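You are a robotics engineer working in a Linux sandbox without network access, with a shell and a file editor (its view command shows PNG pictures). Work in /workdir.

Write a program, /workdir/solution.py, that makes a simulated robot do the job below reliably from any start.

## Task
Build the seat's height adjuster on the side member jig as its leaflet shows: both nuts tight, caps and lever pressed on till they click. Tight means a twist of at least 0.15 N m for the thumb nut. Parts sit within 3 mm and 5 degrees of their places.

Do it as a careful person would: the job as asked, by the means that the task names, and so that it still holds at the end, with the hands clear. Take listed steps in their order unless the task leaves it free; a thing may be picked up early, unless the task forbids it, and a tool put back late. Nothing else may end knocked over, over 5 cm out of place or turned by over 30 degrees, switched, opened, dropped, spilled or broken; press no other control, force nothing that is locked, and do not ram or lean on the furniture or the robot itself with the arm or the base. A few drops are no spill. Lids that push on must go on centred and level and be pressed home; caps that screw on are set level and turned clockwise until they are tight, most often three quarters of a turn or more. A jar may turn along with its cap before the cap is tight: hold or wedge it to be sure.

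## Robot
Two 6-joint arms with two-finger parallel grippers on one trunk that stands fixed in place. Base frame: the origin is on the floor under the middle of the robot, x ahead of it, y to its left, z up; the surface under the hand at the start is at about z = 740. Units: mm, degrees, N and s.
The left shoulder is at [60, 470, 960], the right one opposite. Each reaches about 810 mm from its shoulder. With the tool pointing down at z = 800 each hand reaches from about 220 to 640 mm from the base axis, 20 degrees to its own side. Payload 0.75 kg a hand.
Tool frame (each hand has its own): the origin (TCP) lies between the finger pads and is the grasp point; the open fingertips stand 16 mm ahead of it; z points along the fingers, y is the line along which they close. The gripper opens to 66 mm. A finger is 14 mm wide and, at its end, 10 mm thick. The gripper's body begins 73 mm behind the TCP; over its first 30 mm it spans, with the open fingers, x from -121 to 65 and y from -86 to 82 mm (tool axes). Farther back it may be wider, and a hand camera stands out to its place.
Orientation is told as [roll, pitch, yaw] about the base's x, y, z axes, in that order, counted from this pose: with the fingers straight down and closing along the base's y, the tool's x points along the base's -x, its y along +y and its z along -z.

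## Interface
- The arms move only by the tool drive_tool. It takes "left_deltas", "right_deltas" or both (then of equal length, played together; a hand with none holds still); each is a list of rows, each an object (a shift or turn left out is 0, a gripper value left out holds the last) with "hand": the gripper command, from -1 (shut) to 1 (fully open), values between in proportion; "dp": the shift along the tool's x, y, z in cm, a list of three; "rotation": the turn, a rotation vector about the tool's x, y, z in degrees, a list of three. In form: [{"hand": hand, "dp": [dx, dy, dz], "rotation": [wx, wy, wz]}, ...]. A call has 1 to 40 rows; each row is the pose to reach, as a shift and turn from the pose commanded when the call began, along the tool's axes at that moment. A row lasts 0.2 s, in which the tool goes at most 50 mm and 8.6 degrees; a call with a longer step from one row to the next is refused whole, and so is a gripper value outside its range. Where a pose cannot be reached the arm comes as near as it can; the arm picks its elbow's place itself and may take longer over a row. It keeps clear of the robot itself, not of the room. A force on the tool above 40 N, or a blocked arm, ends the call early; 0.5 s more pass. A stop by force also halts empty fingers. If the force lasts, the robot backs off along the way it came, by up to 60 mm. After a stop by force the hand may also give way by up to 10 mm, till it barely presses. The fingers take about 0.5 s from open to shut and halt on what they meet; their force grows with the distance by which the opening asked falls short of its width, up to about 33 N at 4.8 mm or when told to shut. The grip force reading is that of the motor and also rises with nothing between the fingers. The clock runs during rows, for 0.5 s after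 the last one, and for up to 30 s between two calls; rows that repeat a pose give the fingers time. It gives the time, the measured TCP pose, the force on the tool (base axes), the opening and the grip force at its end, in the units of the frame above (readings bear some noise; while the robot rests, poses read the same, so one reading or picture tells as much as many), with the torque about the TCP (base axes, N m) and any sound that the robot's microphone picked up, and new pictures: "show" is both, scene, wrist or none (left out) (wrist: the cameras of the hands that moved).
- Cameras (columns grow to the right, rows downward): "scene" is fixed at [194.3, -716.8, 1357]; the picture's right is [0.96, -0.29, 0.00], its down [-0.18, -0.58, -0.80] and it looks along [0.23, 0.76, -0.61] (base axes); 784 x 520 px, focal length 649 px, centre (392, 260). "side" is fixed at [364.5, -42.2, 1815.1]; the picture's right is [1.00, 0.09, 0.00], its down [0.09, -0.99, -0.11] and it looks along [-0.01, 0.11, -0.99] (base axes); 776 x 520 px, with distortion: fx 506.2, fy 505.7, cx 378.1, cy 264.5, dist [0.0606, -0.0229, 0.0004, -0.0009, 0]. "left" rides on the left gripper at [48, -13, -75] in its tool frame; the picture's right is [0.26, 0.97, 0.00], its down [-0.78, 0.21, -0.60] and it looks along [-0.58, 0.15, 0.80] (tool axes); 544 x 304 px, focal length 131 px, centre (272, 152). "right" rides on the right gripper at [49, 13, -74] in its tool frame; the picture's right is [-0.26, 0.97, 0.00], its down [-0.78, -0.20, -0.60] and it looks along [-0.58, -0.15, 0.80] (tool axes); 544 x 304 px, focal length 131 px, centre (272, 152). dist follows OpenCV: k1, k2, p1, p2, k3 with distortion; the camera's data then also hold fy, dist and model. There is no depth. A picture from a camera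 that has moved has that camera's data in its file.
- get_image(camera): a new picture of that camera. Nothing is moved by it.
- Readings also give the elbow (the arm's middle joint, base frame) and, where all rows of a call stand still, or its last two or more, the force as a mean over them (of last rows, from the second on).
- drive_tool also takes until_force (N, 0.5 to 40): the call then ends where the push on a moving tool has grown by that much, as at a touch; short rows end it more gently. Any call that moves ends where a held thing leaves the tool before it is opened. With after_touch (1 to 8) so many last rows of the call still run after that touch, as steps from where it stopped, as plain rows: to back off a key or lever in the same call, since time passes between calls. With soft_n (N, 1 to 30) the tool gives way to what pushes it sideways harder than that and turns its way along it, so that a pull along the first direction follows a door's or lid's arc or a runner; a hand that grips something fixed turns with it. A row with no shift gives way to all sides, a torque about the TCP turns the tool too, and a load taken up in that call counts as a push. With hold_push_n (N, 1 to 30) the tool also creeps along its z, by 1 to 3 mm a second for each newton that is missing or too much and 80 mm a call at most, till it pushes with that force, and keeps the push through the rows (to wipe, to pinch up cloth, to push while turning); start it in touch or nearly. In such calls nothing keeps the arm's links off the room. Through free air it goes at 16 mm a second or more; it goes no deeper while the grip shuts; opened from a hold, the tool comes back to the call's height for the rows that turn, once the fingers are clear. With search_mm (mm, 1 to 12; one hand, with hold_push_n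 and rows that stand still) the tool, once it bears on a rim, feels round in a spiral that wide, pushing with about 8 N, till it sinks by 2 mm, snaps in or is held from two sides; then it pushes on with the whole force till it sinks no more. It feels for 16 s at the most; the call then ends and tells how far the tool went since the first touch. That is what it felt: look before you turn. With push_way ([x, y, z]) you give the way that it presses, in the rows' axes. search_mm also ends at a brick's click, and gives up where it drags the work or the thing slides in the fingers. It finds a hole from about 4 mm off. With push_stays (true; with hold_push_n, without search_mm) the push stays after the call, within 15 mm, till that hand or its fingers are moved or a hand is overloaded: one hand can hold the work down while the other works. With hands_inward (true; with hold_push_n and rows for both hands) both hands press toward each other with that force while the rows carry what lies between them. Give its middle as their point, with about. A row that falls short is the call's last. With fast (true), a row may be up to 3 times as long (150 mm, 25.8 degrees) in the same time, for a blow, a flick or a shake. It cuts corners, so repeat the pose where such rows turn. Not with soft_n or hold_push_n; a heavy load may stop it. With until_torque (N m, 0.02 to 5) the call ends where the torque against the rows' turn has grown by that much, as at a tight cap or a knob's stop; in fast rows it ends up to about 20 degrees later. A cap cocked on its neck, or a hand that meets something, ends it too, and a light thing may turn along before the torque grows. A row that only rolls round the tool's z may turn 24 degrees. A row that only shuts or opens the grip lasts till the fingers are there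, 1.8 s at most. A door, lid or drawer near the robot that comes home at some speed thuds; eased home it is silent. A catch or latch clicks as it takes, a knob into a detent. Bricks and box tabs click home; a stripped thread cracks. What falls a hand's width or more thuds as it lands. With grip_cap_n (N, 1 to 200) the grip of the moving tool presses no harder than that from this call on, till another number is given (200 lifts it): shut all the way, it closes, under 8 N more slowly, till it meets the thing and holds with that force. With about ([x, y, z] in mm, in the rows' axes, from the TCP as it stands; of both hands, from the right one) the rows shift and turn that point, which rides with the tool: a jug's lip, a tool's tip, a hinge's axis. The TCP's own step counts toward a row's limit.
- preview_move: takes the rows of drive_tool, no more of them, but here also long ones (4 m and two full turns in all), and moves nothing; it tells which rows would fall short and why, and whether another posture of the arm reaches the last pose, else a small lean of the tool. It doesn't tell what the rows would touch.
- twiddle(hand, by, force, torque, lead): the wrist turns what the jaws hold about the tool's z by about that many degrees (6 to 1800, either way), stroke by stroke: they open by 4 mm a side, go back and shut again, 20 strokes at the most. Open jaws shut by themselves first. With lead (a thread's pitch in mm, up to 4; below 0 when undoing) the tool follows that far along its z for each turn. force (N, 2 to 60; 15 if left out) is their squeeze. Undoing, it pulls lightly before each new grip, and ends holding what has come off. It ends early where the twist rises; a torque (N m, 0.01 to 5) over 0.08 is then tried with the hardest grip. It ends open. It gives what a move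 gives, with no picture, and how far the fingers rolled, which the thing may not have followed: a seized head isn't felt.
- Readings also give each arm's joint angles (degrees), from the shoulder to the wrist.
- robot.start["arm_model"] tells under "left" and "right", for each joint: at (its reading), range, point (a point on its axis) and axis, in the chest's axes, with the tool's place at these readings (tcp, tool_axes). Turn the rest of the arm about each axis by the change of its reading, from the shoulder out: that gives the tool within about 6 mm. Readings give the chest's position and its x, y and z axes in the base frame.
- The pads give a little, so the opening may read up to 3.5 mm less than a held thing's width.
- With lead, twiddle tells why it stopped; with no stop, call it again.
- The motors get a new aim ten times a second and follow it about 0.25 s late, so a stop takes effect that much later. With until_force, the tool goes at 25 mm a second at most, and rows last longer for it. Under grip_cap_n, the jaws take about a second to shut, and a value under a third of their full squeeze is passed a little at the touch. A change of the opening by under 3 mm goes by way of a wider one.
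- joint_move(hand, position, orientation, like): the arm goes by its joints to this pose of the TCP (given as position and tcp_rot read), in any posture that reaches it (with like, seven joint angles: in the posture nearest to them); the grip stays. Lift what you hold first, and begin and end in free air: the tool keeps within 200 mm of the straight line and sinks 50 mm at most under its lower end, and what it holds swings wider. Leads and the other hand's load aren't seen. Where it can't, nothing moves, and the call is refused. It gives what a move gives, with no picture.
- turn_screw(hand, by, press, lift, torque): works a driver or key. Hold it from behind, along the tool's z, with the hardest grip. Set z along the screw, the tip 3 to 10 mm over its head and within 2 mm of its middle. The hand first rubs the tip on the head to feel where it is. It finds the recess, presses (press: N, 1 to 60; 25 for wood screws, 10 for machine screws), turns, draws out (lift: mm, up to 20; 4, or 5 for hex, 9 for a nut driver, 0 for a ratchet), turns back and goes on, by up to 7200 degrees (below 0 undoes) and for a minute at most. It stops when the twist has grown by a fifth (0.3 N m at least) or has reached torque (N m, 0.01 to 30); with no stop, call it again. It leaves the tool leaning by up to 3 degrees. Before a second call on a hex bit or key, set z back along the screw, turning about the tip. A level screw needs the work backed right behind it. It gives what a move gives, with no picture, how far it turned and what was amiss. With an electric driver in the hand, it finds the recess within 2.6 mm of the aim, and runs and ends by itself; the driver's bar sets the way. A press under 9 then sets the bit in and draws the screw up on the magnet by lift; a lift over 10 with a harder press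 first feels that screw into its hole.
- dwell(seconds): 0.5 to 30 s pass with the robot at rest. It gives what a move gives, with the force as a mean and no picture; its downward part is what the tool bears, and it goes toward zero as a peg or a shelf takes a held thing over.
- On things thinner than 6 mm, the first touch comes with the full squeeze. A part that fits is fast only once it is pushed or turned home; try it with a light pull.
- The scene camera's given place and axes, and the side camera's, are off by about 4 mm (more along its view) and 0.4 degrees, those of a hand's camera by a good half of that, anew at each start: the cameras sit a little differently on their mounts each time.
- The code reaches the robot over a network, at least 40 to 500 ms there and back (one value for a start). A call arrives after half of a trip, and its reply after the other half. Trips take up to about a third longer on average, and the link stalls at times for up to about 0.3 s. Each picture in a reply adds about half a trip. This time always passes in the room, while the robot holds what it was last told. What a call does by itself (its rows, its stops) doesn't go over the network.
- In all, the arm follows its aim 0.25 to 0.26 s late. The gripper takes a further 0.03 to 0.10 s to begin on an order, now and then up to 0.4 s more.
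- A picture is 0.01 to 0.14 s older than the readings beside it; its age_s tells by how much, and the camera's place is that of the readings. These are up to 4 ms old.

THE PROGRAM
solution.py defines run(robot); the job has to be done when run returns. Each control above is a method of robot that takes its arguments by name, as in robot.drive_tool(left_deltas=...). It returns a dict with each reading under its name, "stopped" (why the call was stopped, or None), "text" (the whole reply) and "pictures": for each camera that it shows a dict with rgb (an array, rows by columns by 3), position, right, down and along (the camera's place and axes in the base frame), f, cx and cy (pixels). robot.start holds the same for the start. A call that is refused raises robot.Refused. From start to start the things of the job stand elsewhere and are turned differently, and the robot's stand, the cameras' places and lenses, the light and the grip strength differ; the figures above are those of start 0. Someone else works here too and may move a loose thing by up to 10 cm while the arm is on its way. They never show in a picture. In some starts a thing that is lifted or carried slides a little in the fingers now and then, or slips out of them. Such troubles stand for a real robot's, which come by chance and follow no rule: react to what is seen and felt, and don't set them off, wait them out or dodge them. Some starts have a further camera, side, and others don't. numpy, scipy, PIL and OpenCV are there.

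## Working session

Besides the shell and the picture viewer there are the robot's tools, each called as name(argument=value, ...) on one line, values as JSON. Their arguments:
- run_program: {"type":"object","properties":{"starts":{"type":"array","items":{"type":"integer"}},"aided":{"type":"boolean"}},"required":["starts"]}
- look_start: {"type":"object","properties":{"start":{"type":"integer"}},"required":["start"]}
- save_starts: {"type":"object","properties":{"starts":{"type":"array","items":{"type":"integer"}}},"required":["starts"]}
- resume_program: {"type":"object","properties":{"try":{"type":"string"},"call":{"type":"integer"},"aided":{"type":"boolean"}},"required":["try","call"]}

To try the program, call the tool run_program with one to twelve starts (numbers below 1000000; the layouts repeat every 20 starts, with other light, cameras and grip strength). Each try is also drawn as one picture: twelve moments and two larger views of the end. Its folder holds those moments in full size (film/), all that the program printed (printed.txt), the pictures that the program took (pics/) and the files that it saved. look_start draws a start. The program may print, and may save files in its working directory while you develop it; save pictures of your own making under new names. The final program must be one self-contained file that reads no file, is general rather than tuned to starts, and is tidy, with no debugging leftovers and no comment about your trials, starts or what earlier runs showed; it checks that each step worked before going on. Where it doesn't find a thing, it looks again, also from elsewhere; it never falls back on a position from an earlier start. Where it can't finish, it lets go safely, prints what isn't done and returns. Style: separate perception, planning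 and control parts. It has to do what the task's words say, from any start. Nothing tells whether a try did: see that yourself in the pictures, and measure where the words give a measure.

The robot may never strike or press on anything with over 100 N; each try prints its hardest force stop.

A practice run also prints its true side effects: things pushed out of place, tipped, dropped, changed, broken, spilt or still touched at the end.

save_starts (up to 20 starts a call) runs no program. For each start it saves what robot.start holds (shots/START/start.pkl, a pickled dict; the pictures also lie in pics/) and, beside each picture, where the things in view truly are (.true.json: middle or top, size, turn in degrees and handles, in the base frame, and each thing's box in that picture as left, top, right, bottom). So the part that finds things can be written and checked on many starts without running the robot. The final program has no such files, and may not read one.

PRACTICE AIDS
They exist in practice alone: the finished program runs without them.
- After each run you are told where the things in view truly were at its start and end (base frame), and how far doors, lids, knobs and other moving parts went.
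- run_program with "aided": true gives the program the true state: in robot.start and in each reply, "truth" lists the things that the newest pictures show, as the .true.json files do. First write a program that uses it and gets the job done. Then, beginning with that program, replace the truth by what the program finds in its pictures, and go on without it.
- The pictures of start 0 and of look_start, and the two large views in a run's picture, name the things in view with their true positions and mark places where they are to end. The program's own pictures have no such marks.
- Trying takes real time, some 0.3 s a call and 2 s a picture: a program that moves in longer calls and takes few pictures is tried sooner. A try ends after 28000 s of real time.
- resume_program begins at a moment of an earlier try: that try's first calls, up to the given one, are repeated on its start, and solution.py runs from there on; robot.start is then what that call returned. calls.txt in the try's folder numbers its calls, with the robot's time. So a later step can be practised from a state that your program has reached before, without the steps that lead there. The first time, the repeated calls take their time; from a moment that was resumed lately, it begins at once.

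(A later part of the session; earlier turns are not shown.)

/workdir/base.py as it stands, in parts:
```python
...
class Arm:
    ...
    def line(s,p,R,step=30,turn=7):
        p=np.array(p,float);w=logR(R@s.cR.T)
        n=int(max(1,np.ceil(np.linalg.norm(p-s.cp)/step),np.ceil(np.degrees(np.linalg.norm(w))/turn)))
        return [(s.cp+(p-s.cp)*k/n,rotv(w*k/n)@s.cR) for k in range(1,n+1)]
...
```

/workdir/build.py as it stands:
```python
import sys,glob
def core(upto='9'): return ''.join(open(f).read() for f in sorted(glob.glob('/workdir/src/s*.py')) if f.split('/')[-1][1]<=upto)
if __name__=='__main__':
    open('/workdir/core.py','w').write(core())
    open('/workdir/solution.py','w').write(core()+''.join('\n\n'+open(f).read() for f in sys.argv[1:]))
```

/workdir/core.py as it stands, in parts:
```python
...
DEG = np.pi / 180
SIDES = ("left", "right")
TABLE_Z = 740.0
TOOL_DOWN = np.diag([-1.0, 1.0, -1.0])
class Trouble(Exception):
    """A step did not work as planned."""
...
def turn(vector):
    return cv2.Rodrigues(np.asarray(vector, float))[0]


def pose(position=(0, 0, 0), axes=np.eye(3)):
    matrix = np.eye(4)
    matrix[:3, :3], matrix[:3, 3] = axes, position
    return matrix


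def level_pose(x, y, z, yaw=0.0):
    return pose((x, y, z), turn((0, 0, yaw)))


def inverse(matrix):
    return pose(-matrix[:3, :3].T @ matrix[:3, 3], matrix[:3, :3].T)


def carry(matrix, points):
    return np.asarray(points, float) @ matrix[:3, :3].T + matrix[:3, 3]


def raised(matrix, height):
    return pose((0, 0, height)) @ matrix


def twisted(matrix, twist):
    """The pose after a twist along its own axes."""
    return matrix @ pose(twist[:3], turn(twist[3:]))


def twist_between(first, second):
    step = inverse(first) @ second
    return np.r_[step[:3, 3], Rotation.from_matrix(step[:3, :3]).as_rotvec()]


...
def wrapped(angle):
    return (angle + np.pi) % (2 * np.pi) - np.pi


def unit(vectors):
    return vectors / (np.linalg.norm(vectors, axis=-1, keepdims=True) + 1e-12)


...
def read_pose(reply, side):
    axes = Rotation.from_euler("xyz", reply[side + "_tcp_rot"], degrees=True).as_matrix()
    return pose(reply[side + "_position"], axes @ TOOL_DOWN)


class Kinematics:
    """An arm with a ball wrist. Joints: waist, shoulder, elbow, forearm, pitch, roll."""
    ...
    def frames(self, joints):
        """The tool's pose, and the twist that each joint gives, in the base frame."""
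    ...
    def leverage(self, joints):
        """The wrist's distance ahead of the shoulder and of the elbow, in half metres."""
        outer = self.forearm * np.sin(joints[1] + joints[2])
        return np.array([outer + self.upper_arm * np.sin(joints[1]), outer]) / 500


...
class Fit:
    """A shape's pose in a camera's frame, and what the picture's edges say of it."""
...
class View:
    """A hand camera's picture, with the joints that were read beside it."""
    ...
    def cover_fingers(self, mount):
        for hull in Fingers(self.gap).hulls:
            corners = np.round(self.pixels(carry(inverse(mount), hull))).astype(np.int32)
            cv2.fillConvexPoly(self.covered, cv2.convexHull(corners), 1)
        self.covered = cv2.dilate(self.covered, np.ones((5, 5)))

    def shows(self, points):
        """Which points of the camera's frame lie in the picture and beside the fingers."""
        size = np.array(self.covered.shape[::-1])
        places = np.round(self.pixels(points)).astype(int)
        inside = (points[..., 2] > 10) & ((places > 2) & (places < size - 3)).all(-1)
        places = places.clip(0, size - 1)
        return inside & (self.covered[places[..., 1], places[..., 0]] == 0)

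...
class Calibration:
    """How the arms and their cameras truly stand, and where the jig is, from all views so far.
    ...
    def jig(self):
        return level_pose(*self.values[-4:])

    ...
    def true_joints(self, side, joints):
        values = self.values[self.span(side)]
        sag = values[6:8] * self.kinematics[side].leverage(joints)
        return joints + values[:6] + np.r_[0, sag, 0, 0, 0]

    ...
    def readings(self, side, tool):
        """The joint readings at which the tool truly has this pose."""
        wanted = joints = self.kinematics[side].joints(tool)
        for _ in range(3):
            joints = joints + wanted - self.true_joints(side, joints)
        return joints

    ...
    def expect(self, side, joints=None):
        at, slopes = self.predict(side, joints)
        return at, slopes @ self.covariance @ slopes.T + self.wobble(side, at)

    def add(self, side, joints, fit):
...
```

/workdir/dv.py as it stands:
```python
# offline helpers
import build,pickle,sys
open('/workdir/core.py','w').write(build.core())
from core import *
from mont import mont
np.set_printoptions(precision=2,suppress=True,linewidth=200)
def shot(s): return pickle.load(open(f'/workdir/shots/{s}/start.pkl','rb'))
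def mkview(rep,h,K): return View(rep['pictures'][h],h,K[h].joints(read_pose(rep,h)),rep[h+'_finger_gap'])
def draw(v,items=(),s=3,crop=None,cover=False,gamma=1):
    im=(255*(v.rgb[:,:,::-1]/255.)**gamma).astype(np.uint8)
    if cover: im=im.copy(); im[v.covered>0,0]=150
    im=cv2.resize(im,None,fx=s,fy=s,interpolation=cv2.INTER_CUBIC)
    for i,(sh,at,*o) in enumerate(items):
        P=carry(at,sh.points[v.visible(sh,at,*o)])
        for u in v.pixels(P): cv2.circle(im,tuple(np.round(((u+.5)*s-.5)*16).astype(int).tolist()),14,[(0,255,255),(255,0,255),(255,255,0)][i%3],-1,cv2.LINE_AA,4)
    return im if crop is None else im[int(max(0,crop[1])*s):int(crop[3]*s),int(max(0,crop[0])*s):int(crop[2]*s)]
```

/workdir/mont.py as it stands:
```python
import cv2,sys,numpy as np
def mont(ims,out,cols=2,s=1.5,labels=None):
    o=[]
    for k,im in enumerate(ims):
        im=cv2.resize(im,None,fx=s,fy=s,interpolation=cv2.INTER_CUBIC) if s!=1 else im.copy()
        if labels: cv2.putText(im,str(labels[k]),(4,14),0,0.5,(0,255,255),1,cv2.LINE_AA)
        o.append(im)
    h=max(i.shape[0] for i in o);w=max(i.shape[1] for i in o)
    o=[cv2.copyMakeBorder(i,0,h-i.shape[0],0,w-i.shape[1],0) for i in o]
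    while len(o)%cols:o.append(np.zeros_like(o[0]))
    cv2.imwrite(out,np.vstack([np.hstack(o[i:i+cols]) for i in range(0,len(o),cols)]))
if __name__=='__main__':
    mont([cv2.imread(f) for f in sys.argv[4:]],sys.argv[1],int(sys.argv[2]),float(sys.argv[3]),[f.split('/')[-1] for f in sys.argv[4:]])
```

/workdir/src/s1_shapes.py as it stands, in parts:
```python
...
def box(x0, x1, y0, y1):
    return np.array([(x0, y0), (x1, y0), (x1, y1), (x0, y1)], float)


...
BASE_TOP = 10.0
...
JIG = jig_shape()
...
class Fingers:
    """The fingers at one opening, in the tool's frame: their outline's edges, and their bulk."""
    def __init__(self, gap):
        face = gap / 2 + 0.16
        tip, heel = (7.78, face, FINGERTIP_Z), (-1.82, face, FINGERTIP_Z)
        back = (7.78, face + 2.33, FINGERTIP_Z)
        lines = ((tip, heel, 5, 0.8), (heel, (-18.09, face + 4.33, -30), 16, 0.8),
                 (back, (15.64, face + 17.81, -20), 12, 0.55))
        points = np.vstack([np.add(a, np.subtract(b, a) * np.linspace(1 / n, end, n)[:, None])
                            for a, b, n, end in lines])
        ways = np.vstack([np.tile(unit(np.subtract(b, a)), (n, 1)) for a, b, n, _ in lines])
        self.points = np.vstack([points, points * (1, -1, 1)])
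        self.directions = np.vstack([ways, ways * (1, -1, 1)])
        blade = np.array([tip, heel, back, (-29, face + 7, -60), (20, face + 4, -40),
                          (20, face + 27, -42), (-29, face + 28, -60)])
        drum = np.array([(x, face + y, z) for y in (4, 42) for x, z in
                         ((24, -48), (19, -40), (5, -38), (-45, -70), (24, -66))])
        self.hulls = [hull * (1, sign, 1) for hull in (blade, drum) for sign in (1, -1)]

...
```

View /workdir/v/a.png

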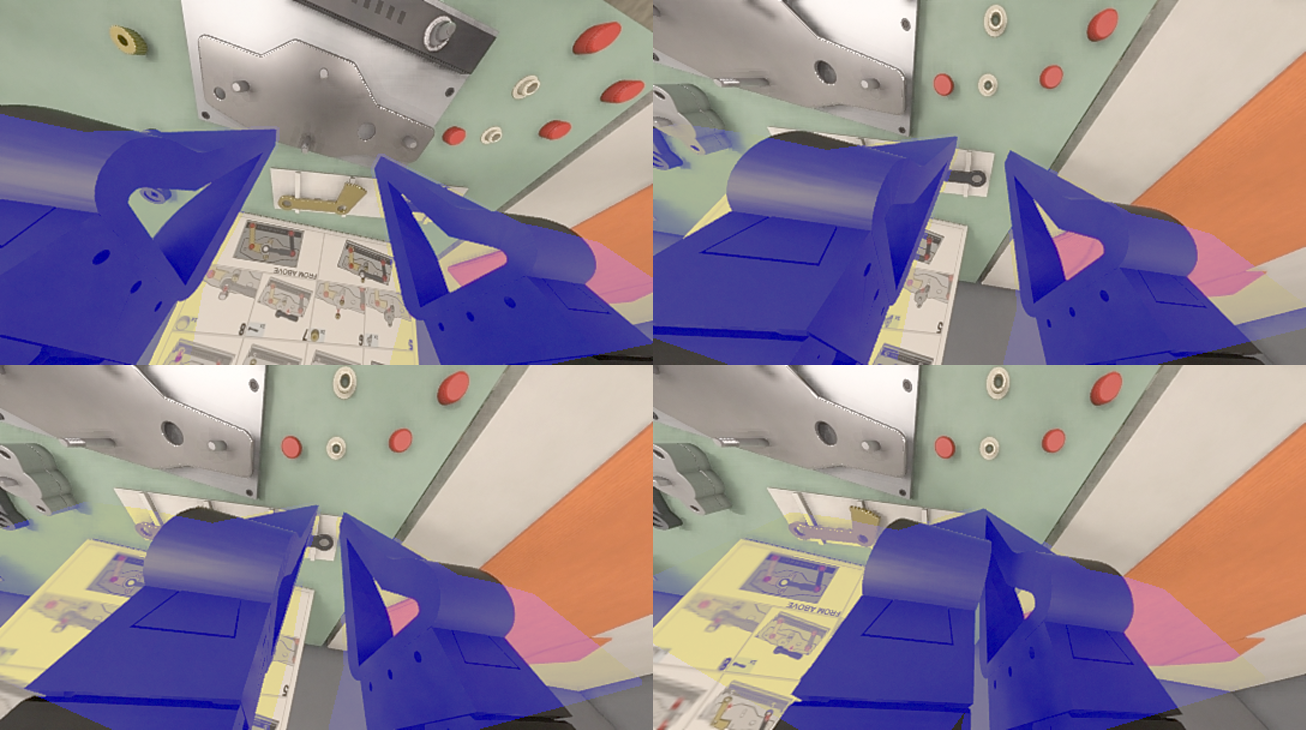

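```bash
cd /workdir && sed -i 's/((24, -48), (19, -40), (5, -38), (-45, -70), (24, -66))/((28, -47), (23, -38), (5, -37), (-45, -70), (28, -66))/' src/s1_shapes.py && cat > src/s3_find.py <<'E'


# ======================================================================================
# Perception: finding things by colour
# ======================================================================================

class Plan:
    """A picture as seen from straight above, true to scale at one height.

    Colours are logarithms relative to the table's: shade, and tints toward red and blue.
    """

    def __init__(self, view, height, area, cell):
        x0, x1, y0, y1 = area
        self.corner, self.cell = np.array([x0, y0], float), cell
        x, y = np.meshgrid(np.arange(x0, x1, cell), np.arange(y0, y1, cell))
        self.places = np.dstack([x, y])
        points = carry(inverse(view.camera), np.dstack([x, y, 0 * x + height]))
        self.valid = view.shows(points)
        pixels = view.pixels(points).astype(np.float32)
        colours = cv2.remap(relative_colours(view), pixels[..., 0], pixels[..., 1],
                            cv2.INTER_LINEAR)
        self.shade, self.red, self.blue = np.moveaxis(colours, 2, 0)
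        self.table = np.hypot(self.red, self.blue) < 0.09

    def stamp(self, outlines, yaw, radius):
        """A square mask with the turned outlines filled in."""
        half = int(radius / self.cell)
        mask = np.zeros((2 * half + 1, 2 * half + 1), np.float32)
        for outline in outlines:
            cells = outline @ turn((0, 0, yaw))[:2, :2].T / self.cell + half
            cv2.fillPoly(mask, [np.round(cells * 16).astype(np.int32)], 1.0, shift=4)
        return mask

    def vote(self, evidence, stamp):
        """For each place of the stamp, the share of it that agrees less the share that does not."""
        signed = np.where(self.valid, 2 * evidence.astype(np.float32) - 1, 0).astype(np.float32)
        return cv2.filter2D(signed, -1, stamp / stamp.sum(), borderType=cv2.BORDER_CONSTANT)


def relative_colours(view):
    red, green, blue = np.moveaxis(np.log(view.rgb.astype(np.float32) + 4), 2, 0)
    colours = np.dstack([green, red - green, blue - green])
    samples = colours[::3, ::3][(view.covered[::3, ::3] == 0) & (green[::3, ::3] > 4)]
    greenness = -samples[:, 1] - samples[:, 2]
    green_enough = (greenness > 0.18) & (greenness < 0.5) & (samples[:, 1] < 0.08)
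    table = np.median(samples[green_enough] if green_enough.any() else samples, axis=0)
    return colours - table


def jig_guesses(view):
    """Likely poses of the jig: a grey plate on the green table, with a dark rail."""
    plan = Plan(view, TABLE_Z + BASE_TOP, (220, 580, -420, 420), 3.0)
    guesses = []
    for yaw in np.arange(-9, 10, 3) * DEG:
        plate = plan.stamp([box(-88, 88, -148, 148)], yaw, 210)
        border = plan.stamp([box(-104, 104, -168, 168)], yaw, 210) - plate
        rail = plan.stamp([box(-78, -54, -140, 140)], yaw, 210)
        score = (plan.vote(~plan.table, plate) + plan.vote(plan.table, border)
                 + 0.5 * plan.vote(plan.shade < -0.45, rail))
        best = np.unravel_index(score.argmax(), score.shape)
        guesses.append((score[best], level_pose(*plan.places[best], TABLE_Z, yaw)))
    return [guess for _, guess in sorted(guesses, key=lambda pair: -pair[0])]


def first_jig_fit(view, expected, covariance):
    """The best fit of the jig where the camera's place is only roughly known."""
    best = Fit(expected)
    for guess in jig_guesses(view)[:4]:
        for height in (0, -12, 12):
            first = inverse(view.camera) @ raised(guess, height)
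            fit = view.fit(JIG, first, covariance, (12, 10, 8, 5, 3, 2, 1.5))
            if fit.agreement * fit.seen > best.agreement * best.seen:
                best = fit
            if best.agreement > 0.88 and best.seen > 350:
                return best
    return best
E
cat > src/s5_control.py <<'E'


# ======================================================================================
# Control
# ======================================================================================

class Rig:
    """The robot, its latest readings and what is known of its errors."""

    def __init__(self, robot):
        self.robot, self.reply = robot, robot.start
        kinematics = {side: Kinematics(robot.start, side) for side in SIDES}
        self.calibration = Calibration(robot.start, kinematics)
        self.arms = {side: Arm(self, side, kinematics[side]) for side in SIDES}

    def call(self, control, **arguments):
        self.reply = getattr(self.robot, control)(**arguments)
        return self.reply


class Arm:
    """Moves one soft arm.

    A joint rests anywhere in a band round its aim that friction leaves it. `lean` is where
    the aim is taken to lie in that band, from -1 to 1; moves add what it takes to cross it.
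    """
    ROW_SHIFT, ROW_TURN, MOST_ROWS = 45.0, 8.0 * DEG, 40

    def __init__(self, rig, side, kinematics):
        self.rig, self.side, self.kinematics = rig, side, kinematics
        self.calibration = rig.calibration
        self.lean = np.zeros(6)

    # ---- readings

    @property
    def joints(self):
        return self.kinematics.joints(read_pose(self.rig.reply, self.side))

    @property
    def tool(self):
        return self.calibration.tool(self.side, self.joints)

    @property
    def gap(self):
        return self.rig.reply[self.side + "_finger_gap"]

    @property
    def force(self):
        return np.array(self.rig.reply[self.side + "_wrist_force"])

    def look(self):
        picture = self.rig.robot.get_image(camera=self.side)["pictures"][self.side]
        view = View(picture, self.side, self.joints, self.gap)
        mount = self.calibration.mount(self.side)
        view.cover_fingers(mount)
        view.camera = self.tool @ mount
        return view

    # ---- commands

    def aim(self, joints, lean):
        """The command under which the arm rests at these joints."""
        load = self.kinematics.leverage(joints)[0]
        droop = np.array([0, 0.2 - 1.65 * load, -0.35, 0, 0, 0])
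        band = np.array([0.16, 0.45 + 0.75 * load, 0.4, 0.12, 0.16, 0.19])
        return joints + (droop + lean * band) * DEG

    def send(self, aims, gap=None, **options):
        """Plays a list of joint aims; tells why it was stopped, if it was."""
        before = self.kinematics.tool(self.aim(self.joints, self.lean))
        poses, last = [], before
        for aim in aims:
            step = twist_between(last, self.kinematics.tool(aim))
            count = int(1 + max(np.linalg.norm(step[:3]) / self.ROW_SHIFT,
                                np.linalg.norm(step[3:]) / self.ROW_TURN))
            poses += [twisted(last, step * (k + 1) / count) for k in range(count)]
            last = poses[-1]
        for first in range(0, len(poses), self.MOST_ROWS):
            batch = poses[first:first + self.MOST_ROWS]
            rows = [self.row(twist_between(before, at), gap) for at in batch]
            stopped = self.drive(rows, **options)["stopped"]
            if stopped:
                return stopped
            before = batch[-1]
        return None

    @staticmethod
    def row(twist=np.zeros(6), gap=None):
        row = {"dp": (twist[:3] / 10).tolist(), "rotation": (twist[3:] / DEG).tolist()}
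        if gap is not None:
            row["hand"] = float(np.clip(gap / 33 - 1, -1, 1))
        return row

    def drive(self, rows, **options):
        return self.rig.call("drive_tool", **{self.side + "_deltas": rows}, **options)

    def follow(self, path, gap=None, **options):
        """Moves through a list of joint readings."""
        aims, lean, last = [], self.lean, self.joints
        for joints in path:
            lean = np.clip(lean + (joints - last) / (0.1 * DEG), -1, 1)
            aims.append(self.aim(joints, lean))
            last = joints
        stopped = self.send(aims + aims[-1:], gap, **options)
        self.lean = lean
        return stopped

    def way(self, tools, pace=30.0):
        """Joint readings from here through these true poses, easing in and out of each."""
        path, last = [], self.joints
        for tool in tools:
            goal = self.calibration.readings(self.side, tool)
            path += sweep(self.kinematics, last, goal, pace)
            last = goal
        return path

    def move(self, *tools, gap=None, pace=30.0):
        stopped = self.follow(self.way(tools, pace), gap)
        if stopped:
            raise Trouble(f"the {self.side} arm was stopped: {stopped}")

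    def nudge(self, step, **options):
        """A small joint step that rather falls short than overshoots."""
        joints, way = self.joints, np.sign(step) * (abs(step) > 0.01 * DEG)
        lean = np.where(way == 0, self.lean, np.where(way * self.lean > 0, way, 0.6 * way))
        aim = self.aim(joints + step, lean)
        stopped = self.send([aim, aim], **options)
        moved = (self.joints - joints) * way > 0.02 * DEG
        self.lean = np.where(way == 0, self.lean, np.where(moved, way, 0.6 * way))
        return stopped

    def step_toward(self, point, goal, slack=0.0):
        """The joint step that takes a point of the tool to a goal without the sticky wrist.

        The shoulder is not turned back for a height that is within the slack.
        """
        joints = self.joints
        for free in ([0, 1, 2], [0, 2]):
            step = np.zeros(6)
            for _ in range(3):
                true = self.calibration.true_joints(self.side, joints + step)
                tool, twists = self.kinematics.frames(true)
                place = carry(tool, point)
                slopes = twists[:3] + np.cross(twists[3:].T, place).T
                miss = goal - place
                step[free] += np.linalg.solve(slopes[:len(free), free], miss[:len(free)])
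            if len(free) == 3:
                whole = step
                if step[1] * self.lean[1] >= 0:
                    return whole
        return step if abs(miss[2]) < slack else whole

    def settle(self, point, goal, tolerance=0.4, slack=1.5):
        """Brings a point of the tool to a goal by small steps; tells whether it got there."""
        for attempt in range(10):
            miss = goal - carry(self.tool, point)
            if np.hypot(*miss[:2]) < tolerance * (1 + attempt / 8) and abs(miss[2]) < slack:
                return True
            if self.nudge(self.step_toward(point, goal, 0.9 * slack)):
                break
        return False

    def grip(self, gap, **options):
        self.drive([self.row(gap=gap)], **options)
E
cat > src/s4_plan.py <<'E'


# ======================================================================================
# Planning
# ======================================================================================

def sweep(kinematics, start, goal, pace):
    """Joints from one posture to another, with the wrist on a straight line."""
    first, last = kinematics.tool(start), kinematics.tool(goal)
    turning = max(abs(goal - start)[3:].max(), np.linalg.norm(twist_between(first, last)[3:]))
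    effort = max(np.linalg.norm(last[:3, 3] - first[:3, 3]) / pace, turning / (6 * DEG))
    count = int(1.5 + 1.2 * effort)
    path = []
    for time in np.arange(1, count + 1) / count:
        share = time - 0.5 * np.sin(2 * np.pi * time) / (2 * np.pi)
        pointing = unit((1 - share) * first[:3, 2] + share * last[:3, 2])
        wrist = (1 - share) * kinematics.wrist(first) + share * kinematics.wrist(last)
        across = unit(np.cross(pointing, (1, 0, 0)))
        axes = np.transpose([np.cross(across, pointing), across, pointing])
        joints = kinematics.joints(pose(kinematics.shoulder + wrist + kinematics.hand * pointing,
                                        axes))
        roll = (1 - share) * (start[3] + start[5]) + share * (goal[3] + goal[5])
        joints[5] = roll - joints[3]
        path.append(joints)
    return path[:-1] + [goal]


def hand_pose(x, y, z, yaw=0.0, tilt=0.0):
    """The tool pointing down, turned by yaw, with its fingers tilted away from its camera."""
    return pose((x, y, z), turn((0, 0, yaw)) @ turn((0, -tilt, 0)) @ TOOL_DOWN)
E
cat > dev.py <<'E'
# ---- development hooks
import pickle as _pickle, time as _time
LOG=[];_T0=_time.time()
def note(*a):
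    with open('notes.txt','a') as f: print(len(LOG),*[np.round(x,2) if isinstance(x,(np.ndarray,float,np.floating)) else x for x in a],file=f)
np.set_printoptions(precision=2,suppress=True,linewidth=200)
_call=Rig.call;NCALL=[0]
def _logged(self,control,**k):
    r=_call(self,control,**k);NCALL[0]+=1
    LOG.append(dict(kind='call',n=NCALL[0],control=control,args=k,reply={a:b for a,b in r.items() if a not in('pictures',)}));return r
Rig.call=_logged
_look=Arm.look
def _looked(self):
    v=_look(self);NCALL[0]+=1;v.index=len(LOG)
    LOG.append(dict(kind='view',n=NCALL[0],side=self.side,picture=dict(rgb=v.rgb,f=v.focal,cx=v.centre[0]+.5,cy=v.centre[1]+.5),joints=v.joints,gap=v.gap,camera=v.camera,values=self.calibration.values.copy()));return v
Arm.look=_looked
def save(rig):
    st=dict(rig.robot.start);st['pictures']={k:{a:b for a,b in p.items() if a!='rgb'} for k,p in st.get('pictures',{}).items()}
    _pickle.dump(dict(log=LOG,start=st,values=rig.calibration.values,sightings=rig.calibration.sightings),open('log.pkl','wb'));note('wall',_time.time()-_T0,'t',rig.reply['t'])
E
cat > x1.py <<'E'
def sign_of(side): return 1 if side=='left' else -1
def park(arm):
    s=sign_of(arm.side);arm.move(hand_pose(330,560*s,960,0),gap=66)
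def sight(arm,first=False):
    C=arm.calibration;v=arm.look();at,cov=C.expect(arm.side,v.joints)
    f=first_jig_fit(v,at,cov) if first else v.fit(JIG,at,cov,(8,6,4,3,2,1.5))
    d=twist_between(inverse(C.mount(arm.side)@at),inverse(C.mount(arm.side)@f.pose))
    note('jig',arm.side,f.seen,f.agreement,d[:3],d[3:]/DEG)
    if f.agreement>.7 and f.seen>60:C.add(arm.side,v.joints,f)
    v.camera=arm.tool@C.mount(arm.side)
    return v
def calibrate(arm):
    s=sign_of(arm.side);C=arm.calibration
    arm.move(hand_pose(420,70*s,950,15*s),gap=66)
    v=sight(arm,True)
    at,cov=C.expect(arm.side);f=v.fit(Fingers(v.gap),at,cov,(8,6,4,3,2,1.5));note('fingers',f.agreement)
    if f.agreement>.85:C.add(arm.side,None,f)
    for dx,dy,z,yaw,tilt in ((10,60,900,-20,0),(-30,-20,870,-75,0),(-10,40,860,-50,20),(20,60,850,50,0),(-40,120,880,-100,0)):
        j=C.jig[:3,3];T=hand_pose(j[0]+dx,j[1]+dy*s,z,yaw*s*DEG,tilt*DEG)
        if np.linalg.norm(arm.kinematics.wrist(T))>590: note('skip');continue
        arm.move(T);sight(arm)
def run(robot):
    rig=Rig(robot);truth=robot.start['truth']
    try:
        L,R=rig.arms['left'],rig.arms['right']
        L.move(hand_pose(380,max(300,L.tool[1,3]),L.tool[2,3]))
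        park(R)
        for arm in (L,R):
            calibrate(arm);s=sign_of(arm.side);seen=set()
            for t in truth:
                n=t['name'];x,y,z=t['centre']
                if n in seen or n in('link pad','height adjuster leaflet') or (y>0)!=(s>0):continue
                seen.add(n);big=t['size'][0]>40
                az=np.arctan2(y-470*s,x-60)
                for yaw,tilt,h,back in ((0,0,50,-15),(0,25,45,0),(-70,0,45,-20),(70,0,45,-20),(130*-s,0,50,-20),(0,0,100,-30)):
                    a=az+yaw*DEG
                    T=hand_pose(x-back*np.cos(a),y-back*np.sin(a),t['foot_top_z'][1]+h+(20 if x<500 and abs(y-rig.calibration.jig[1,3])<230 else 0),a,tilt*DEG)
                    if np.linalg.norm(arm.kinematics.wrist(T))>596 or (x>500 and abs(wrapped(a))<.6 and tilt==0):continue
                    up=lambda T:pose(np.r_[T[:2,3],max(T[2,3],850)],T[:3,:3])
                    arm.move(up(arm.tool),up(T),T);v=sight(arm);LOG[v.index]['part']=n
                    note('at',n,twist_between(T,arm.tool)[:3],twist_between(T,arm.tool)[3:]/DEG)
                    if yaw==0 and tilt==0:
                        g=T[:3,3]-[0,0,6];k=NCALL[0];ok=arm.settle(np.zeros(3),g);note('settle',ok,NCALL[0]-k,arm.tool[:3,3]-g)
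            arm.move(raised(arm.tool,60));park(arm)
    finally: save(rig)
E
sed -i 's/arm.move(hand_pose(420,70\*s,950,15\*s)/arm.move(hand_pose(420,70*s,950,15*s*DEG)/' x1.py && python3 build.py dev.py x1.py && python3 -c "import solution"
```

```text
(no output)
```

run_program(starts=[0], aided=true)

```text
start 0: the program ran to its end; ended at 336 s after 136 calls; force stops 0; side effects: none; picture: runs/007_start0/film.png
truly, at the start (base frame, mm): pivot bush middle [364.0, 300.0, 745.0], turned 172.0 degrees; pivot bush middle [306.0, 288.0, 745.0], turned -123.0 degrees; front link middle [505.0, 277.0, 755.0], turned -79.0 degrees; toothed link middle [537.0, 100.0, 755.0], turned -79.0 degrees; ratchet unit middle [524.0, -85.0, 760.0], turned -94.0 degrees; retaining cap middle [277.0, 397.0, 747.0], turned 39.0 degrees; retaining cap middle [333.0, 370.0, 747.0], turned -93.0 degrees; retaining cap middle [380.0, 247.0, 747.0], turned 2.0 degrees; retaining cap middle [255.0, 311.0, 747.0], turned -93.0 degrees; thumb nut middle [398.0, -147.0, 748.0], turned -121.0 degrees; thumb nut middle [354.0, -314.0, 748.0], turned 51.0 degrees; height lever middle [569.0, -170.0, 748.0], turned -13.0 degrees; hub cap middle [317.0, -188.0, 747.0], turned -75.0 degrees; link pad middle [523.0, 182.0, 746.0], turned -79.0 degrees; height adjuster leaflet middle [725.0, 135.0, 873.0], turned -90.0 degrees
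truly, at the end (base frame, mm): pivot bush middle [364.0, 300.0, 745.0], turned 172.0 degrees; pivot bush middle [306.0, 288.0, 745.0], turned -123.0 degrees; front link middle [505.0, 277.0, 755.0], turned -79.0 degrees; toothed link middle [537.0, 100.0, 755.0], turned -79.0 degrees; ratchet unit middle [524.0, -85.0, 760.0], turned -94.0 degrees; retaining cap middle [277.0, 397.0, 747.0], turned 39.0 degrees; retaining cap middle [333.0, 370.0, 747.0], turned -93.0 degrees; retaining cap middle [380.0, 247.0, 747.0], turned 2.0 degrees; retaining cap middle [255.0, 311.0, 747.0], turned -93.0 degrees; thumb nut middle [398.0, -147.0, 748.0], turned -121.0 degrees; thumb nut middle [354.0, -314.0, 748.0], turned 51.0 degrees; height lever middle [569.0, -170.0, 748.0], turned -13.0 degrees; hub cap middle [317.0, -188.0, 747.0], turned -75.0 degrees; gear middle [380.0, -680.0, 754.0], turned 90.0 degrees; stripped gear middle [456.0, -680.0, 754.0], turned 90.0 degrees; gearbox cover middle [549.0, -510.0, 748.0], turned -90.0 degrees
```

```bash
cd /workdir && cat runs/007_start0/notes.txt | cut -c1-130
```

```text
4 jig left 618 0.94 [ -9.07 -60.12  -8.38] [ 0.46  2.73 -1.54]
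4 fingers 0.0
6 jig left 702 0.91 [1.33 0.07 1.11] [ 0.12 -0.04 -0.01]
8 jig left 560 0.97 [-0.83 -4.07 -0.29] [-0.42 -0.28 -0.03]
10 jig left 548 0.96 [-0.37 -0.29  1.03] [-0.01 -0.11  0.05]
12 jig left 378 0.93 [ 0.18 -0.23 -0.11] [-0.04  0.03 -0.04]
14 jig left 757 0.97 [ 0.01  0.11 -0.08] [-0.04 -0.03 -0.01]
16 jig left 109 0.64 [-0.93  0.67  0.11] [-0.03 -0.03 -0.02]
16 at pivot bush [ 1.23  1.3  -1.08] [-0.15  0.28 -0.13]
20 settle True 4 [ 0.49 -0.04 -1.35]
22 jig left 93 0.85 [-0.5  -0.3  -0.05] [ 0.05 -0.07  0.02]
22 at pivot bush [ 0.8   1.49 -1.56] [-0.25  0.38 -0.03]
24 jig left 643 0.97 [0.15 0.95 0.52] [-0.03  0.06 -0.02]
24 at pivot bush [-3.93  0.29 -2.49] [-0.44 -0.35  0.4 ]
26 jig left 21 0.81 [-0.37  0.29  0.14] [-0.04 -0.01 -0.02]
26 at pivot bush [-2.64  1.43  2.64] [-0.28 -0.12 -0.33]
29 jig left 203 0.88 [0.4  0.05 0.21] [ 0.05  0.05 -0.01]
29 at pivot bush [-1.15  1.97 -0.77] [-0.28  0.02  0.25]
31 jig left 258 0.97 [-0.09  0.65 -0.  ] [0.02 0.03 0.  ]
31 at pivot bush [0.51 1.94 0.7 ] [-0.11  0.2  -0.13]
36 settle True 5 [ 0.2  -0.56  1.31]
38 jig left 45 0.96 [-0.13  0.26  0.13] [-0.01 -0.01  0.05]
38 at front link [0.62 1.89 1.26] [-0.4  -0.07 -0.11]
40 jig left 216 0.81 [ 0.17 -0.19 -0.04] [ 0.02 -0.04  0.04]
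40 at front link [-0.81 -0.07 -1.17] [-0.1  -0.42  0.26]
42 jig left 0 0.0 [0. 0. 0.] [0. 0. 0.]
42 at front link [0.74 0.13 1.29] [-0.31 -0.2  -0.37]
45 jig left 533 0.89 [ 0.15 -0.39  0.14] [0.01 0.   0.02]
45 at front link [ 0.44 -0.3  -1.35] [-0.38  0.07  0.39]
47 jig left 62 0.81 [0.1  0.15 0.13] [-0.   -0.01  0.05]
47 at toothed link [0.11 0.27 0.33] [0.07 0.19 0.07]
49 jig left 502 0.88 [-0.59 -0.61 -0.45] [-0.01  0.01  0.04]
49 at toothed link [ 0.68 -0.69  2.24] [ 0.23 -0.07  0.07]
51 jig left 0 0.0 [0. 0. 0.] [0. 0. 0.]
51 at retaining cap [-0.15 -2.03 -0.16] [ 0.35 -0.28 -0.47]
55 settle True 4 [ 0.33 -0.02 -1.05]
58 jig left 0 0.0 [0. 0. 0.] [0. 0. 0.]
58 at retaining cap [ 2.79 -0.76 -0.26] [0.12 0.42 0.27]
62 jig left 229 0.9 [ 0.11  0.36 -0.39] [-0.01 -0.08  0.03]
62 at retaining cap [ 20.37  -3.26 -18.1 ] [-24.72   6.21  67.71]
65 jig left 0 0.0 [0. 0. 0.] [0. 0. 0.]
65 at retaining cap [-5.5  -7.26 -8.68] [ 1.96 -0.95 -0.22]
68 jig left 163 0.79 [ 0.15 -0.11  0.15] [ 0.11 -0.07 -0.04]
68 at retaining cap [-1.63  0.56  0.35] [ 0.01 -0.36  0.29]
70 jig left 50 1.0 [-0.17 -0.02 -0.08] [ 0.02 -0.03 -0.03]
70 at retaining cap [-0.41 -0.04 -0.87] [-0.21  0.07 -0.2 ]
72 settle True 2 [ 0.47  0.14 -0.24]
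76 jig right 285 0.95 [  6.77 -10.39  -5.1 ] [ 1.03 -2.78  2.38]
76 fingers 0.0
78 jig right 682 0.95 [ 4.72  6.25 -1.51] [ 1.45 -1.03  0.33]
78 skip
80 jig right 559 0.95 [0.93 1.61 0.21] [ 0.23  0.11 -0.12]
82 jig right 423 0.97 [-0.6  -0.9  -0.59] [ 0.36 -0.02  0.03]
84 jig right 779 0.93 [-1.07  0.45  0.99] [0.04 0.35 0.03]
86 jig right 142 0.77 [-1.87  1.21  0.02] [-0.27  0.02  0.02]
86 at ratchet unit [ 1.05  1.63 -3.44] [-0.23  0.08  0.14]
88 jig right 482 0.82 [-0.94 -0.72 -0.17] [-0.22 -0.04  0.03]
88 at ratchet unit [-1.42 -0.32  5.3 ] [-0.43 -0.3  -0.17]
90 jig right 294 0.85 [-1.07  0.07 -0.74] [-0.1  -0.04  0.03]
90 at thumb nut [-1.75  0.88 -4.64] [ 0.11 -0.61  0.28]
100 settle False 10 [-0.59  0.74  1.27]
102 jig right 297 0.91 [-0.48  0.5   0.12] [ 0.17 -0.06 -0.  ]
102 at thumb nut [ 0.16 -3.31 -0.73] [ 0.19  0.72 -0.18]
104 jig right 100 0.95 [-0.04  0.26 -0.07] [-0.03 -0.01  0.01]
104 at thumb nut [1.06 0.76 0.08] [-0.47 -0.04 -0.29]
106 jig right 622 0.92 [-0.34 -0.34 -0.04] [0.01 0.16 0.08]
106 at thumb nut [-0.95 -0.56 -0.23] [-0.26  0.26 -0.3 ]
108 jig right 364 0.94 [ 0.08 -0.76 -0.25] [-0.16 -0.08  0.03]
108 at thumb nut [-0.65  0.66  0.06] [0.32 0.01 0.19]
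110 jig right 394 0.97 [-0.21  0.37 -0.27] [-0.1   0.02 -0.08]
110 at thumb nut [-0.72 -0.56  0.91] [ 0.26 -0.12  0.07]
111 settle True 1 [0.01 0.44 0.6 ]
113 jig right 0 0.0 [0. 0. 0.] [0. 0. 0.]
113 at height lever [-0.29  0.47  0.28] [-0.33  0.23  0.02]
115 jig right 540 0.84 [-0.5 -0.7 -0.6] [-0.04 -0.01  0.05]
115 at height lever [ 0.3  -0.05  0.37] [-0.    0.19 -0.05]
117 jig right 188 0.84 [-0.01 -0.25 -0.15] [-0.01 -0.07  0.08]
117 at hub cap [-0.05  2.32  0.29] [-0.07  0.02  0.03]
122 settle True 5 [-0.21  0.05 -0.26]
124 jig right 163 0.83 [ 0.31 -0.36 -0.03] [0.03 0.01 0.06]
124 at hub cap [ 1.51 -0.67  0.1 ] [ 0.02  0.15 -0.19]
126 jig right 54 0.78 [0.28 0.05 0.01] [ 0.   -0.   -0.04]
126 at hub cap [-0.75  0.68 -1.75] [-0.08  0.06 -0.07]
128 jig right 515 0.97 [0.03 0.08 0.25] [-0.03  0.14  0.04]
128 at hub cap [-1.96  1.1   0.8 ] [-0.14  0.13 -0.31]
130 jig right 322 0.77 [ 0.09 -0.5   0.33] [-0.14  0.06 -0.03]
130 at hub cap [ 0.94  0.62 -0.22] [0.02 0.1  0.34]
132 jig right 208 0.89 [ 0.05  0.2  -0.25] [-0.06 -0.05  0.02]
132 at hub cap [-0.56 -0.16 -0.27] [ 0.03 -0.23  0.01]
134 settle True 2 [ 0.18  0.36 -0.02]
136 wall 189.73 t 336.1
```

```bash
cd /workdir && cat >> dv.py <<'E'
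def getrun(name):
    d=pickle.load(open(f'/workdir/runs/{name}/log.pkl','rb'));st=d['start']
    K={h:Kinematics(st,h) for h in SIDES};C=Calibration(st,K);C.values=d['values'];C.sightings=d['sightings'];V={}
    for i,e in enumerate(d['log']):
        if e['kind']=='view':
            v=View(e['picture'],e['side'],e['joints'],e['gap']);m=C.mount(v.side);v.cover_fingers(m);v.camera=C.tool(v.side,v.joints)@m;v.e=e;V[i]=v
    return d,C,V
def around(v,p,r=60,s=4,items=(),gamma=.8):
    u=v.pixels(carry(inverse(v.camera),np.array([p],float)))[0];return draw(v,items,s,(u[0]-r,u[1]-r*.75,u[0]+r,u[1]+r*.75),gamma=gamma)
E
cat > t3.py <<'E'
from dv import *
d,C,V=getrun('007_start0')
print(C.values[-4:],np.degrees(C.values[:8]),C.values[8:11],np.degrees(C.values[14:22]),C.values[22:25])
T={}
for t in d['start']['truth']: T.setdefault(t['name'],t)
ims=[];lab=[]
for n in ('pivot bush','retaining cap','thumb nut','hub cap'):
    k=[i for i,v in V.items() if v.e.get('part')==n][:4]
    for i in k: ims.append(around(V[i],T[n]['centre'],32,7));lab.append(i)
mont(ims,'v/a.png',4,1,lab)
ims=[];lab=[]
for n in ('front link','toothed link','ratchet unit','height lever'):
    k=[i for i,v in V.items() if v.e.get('part')==n][:2]
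    for i in k: ims.append(draw(V[i],s=2.4,crop=(80,0,464,200),gamma=.8));lab.append(i)
mont(ims,'v/b.png',2,1,lab)
E
python3 t3.py
```

```text
[365.73  60.03 740.62   0.  ] [ 1.02 -0.76  0.85 -2.61  0.58 -0.77  0.23 -0.06] [-1.8   3.31  0.48] [ 1.23  0.42 -0.33 -3.08  0.39  2.72 -0.19  0.52] [1.56 3.5  0.59]
```

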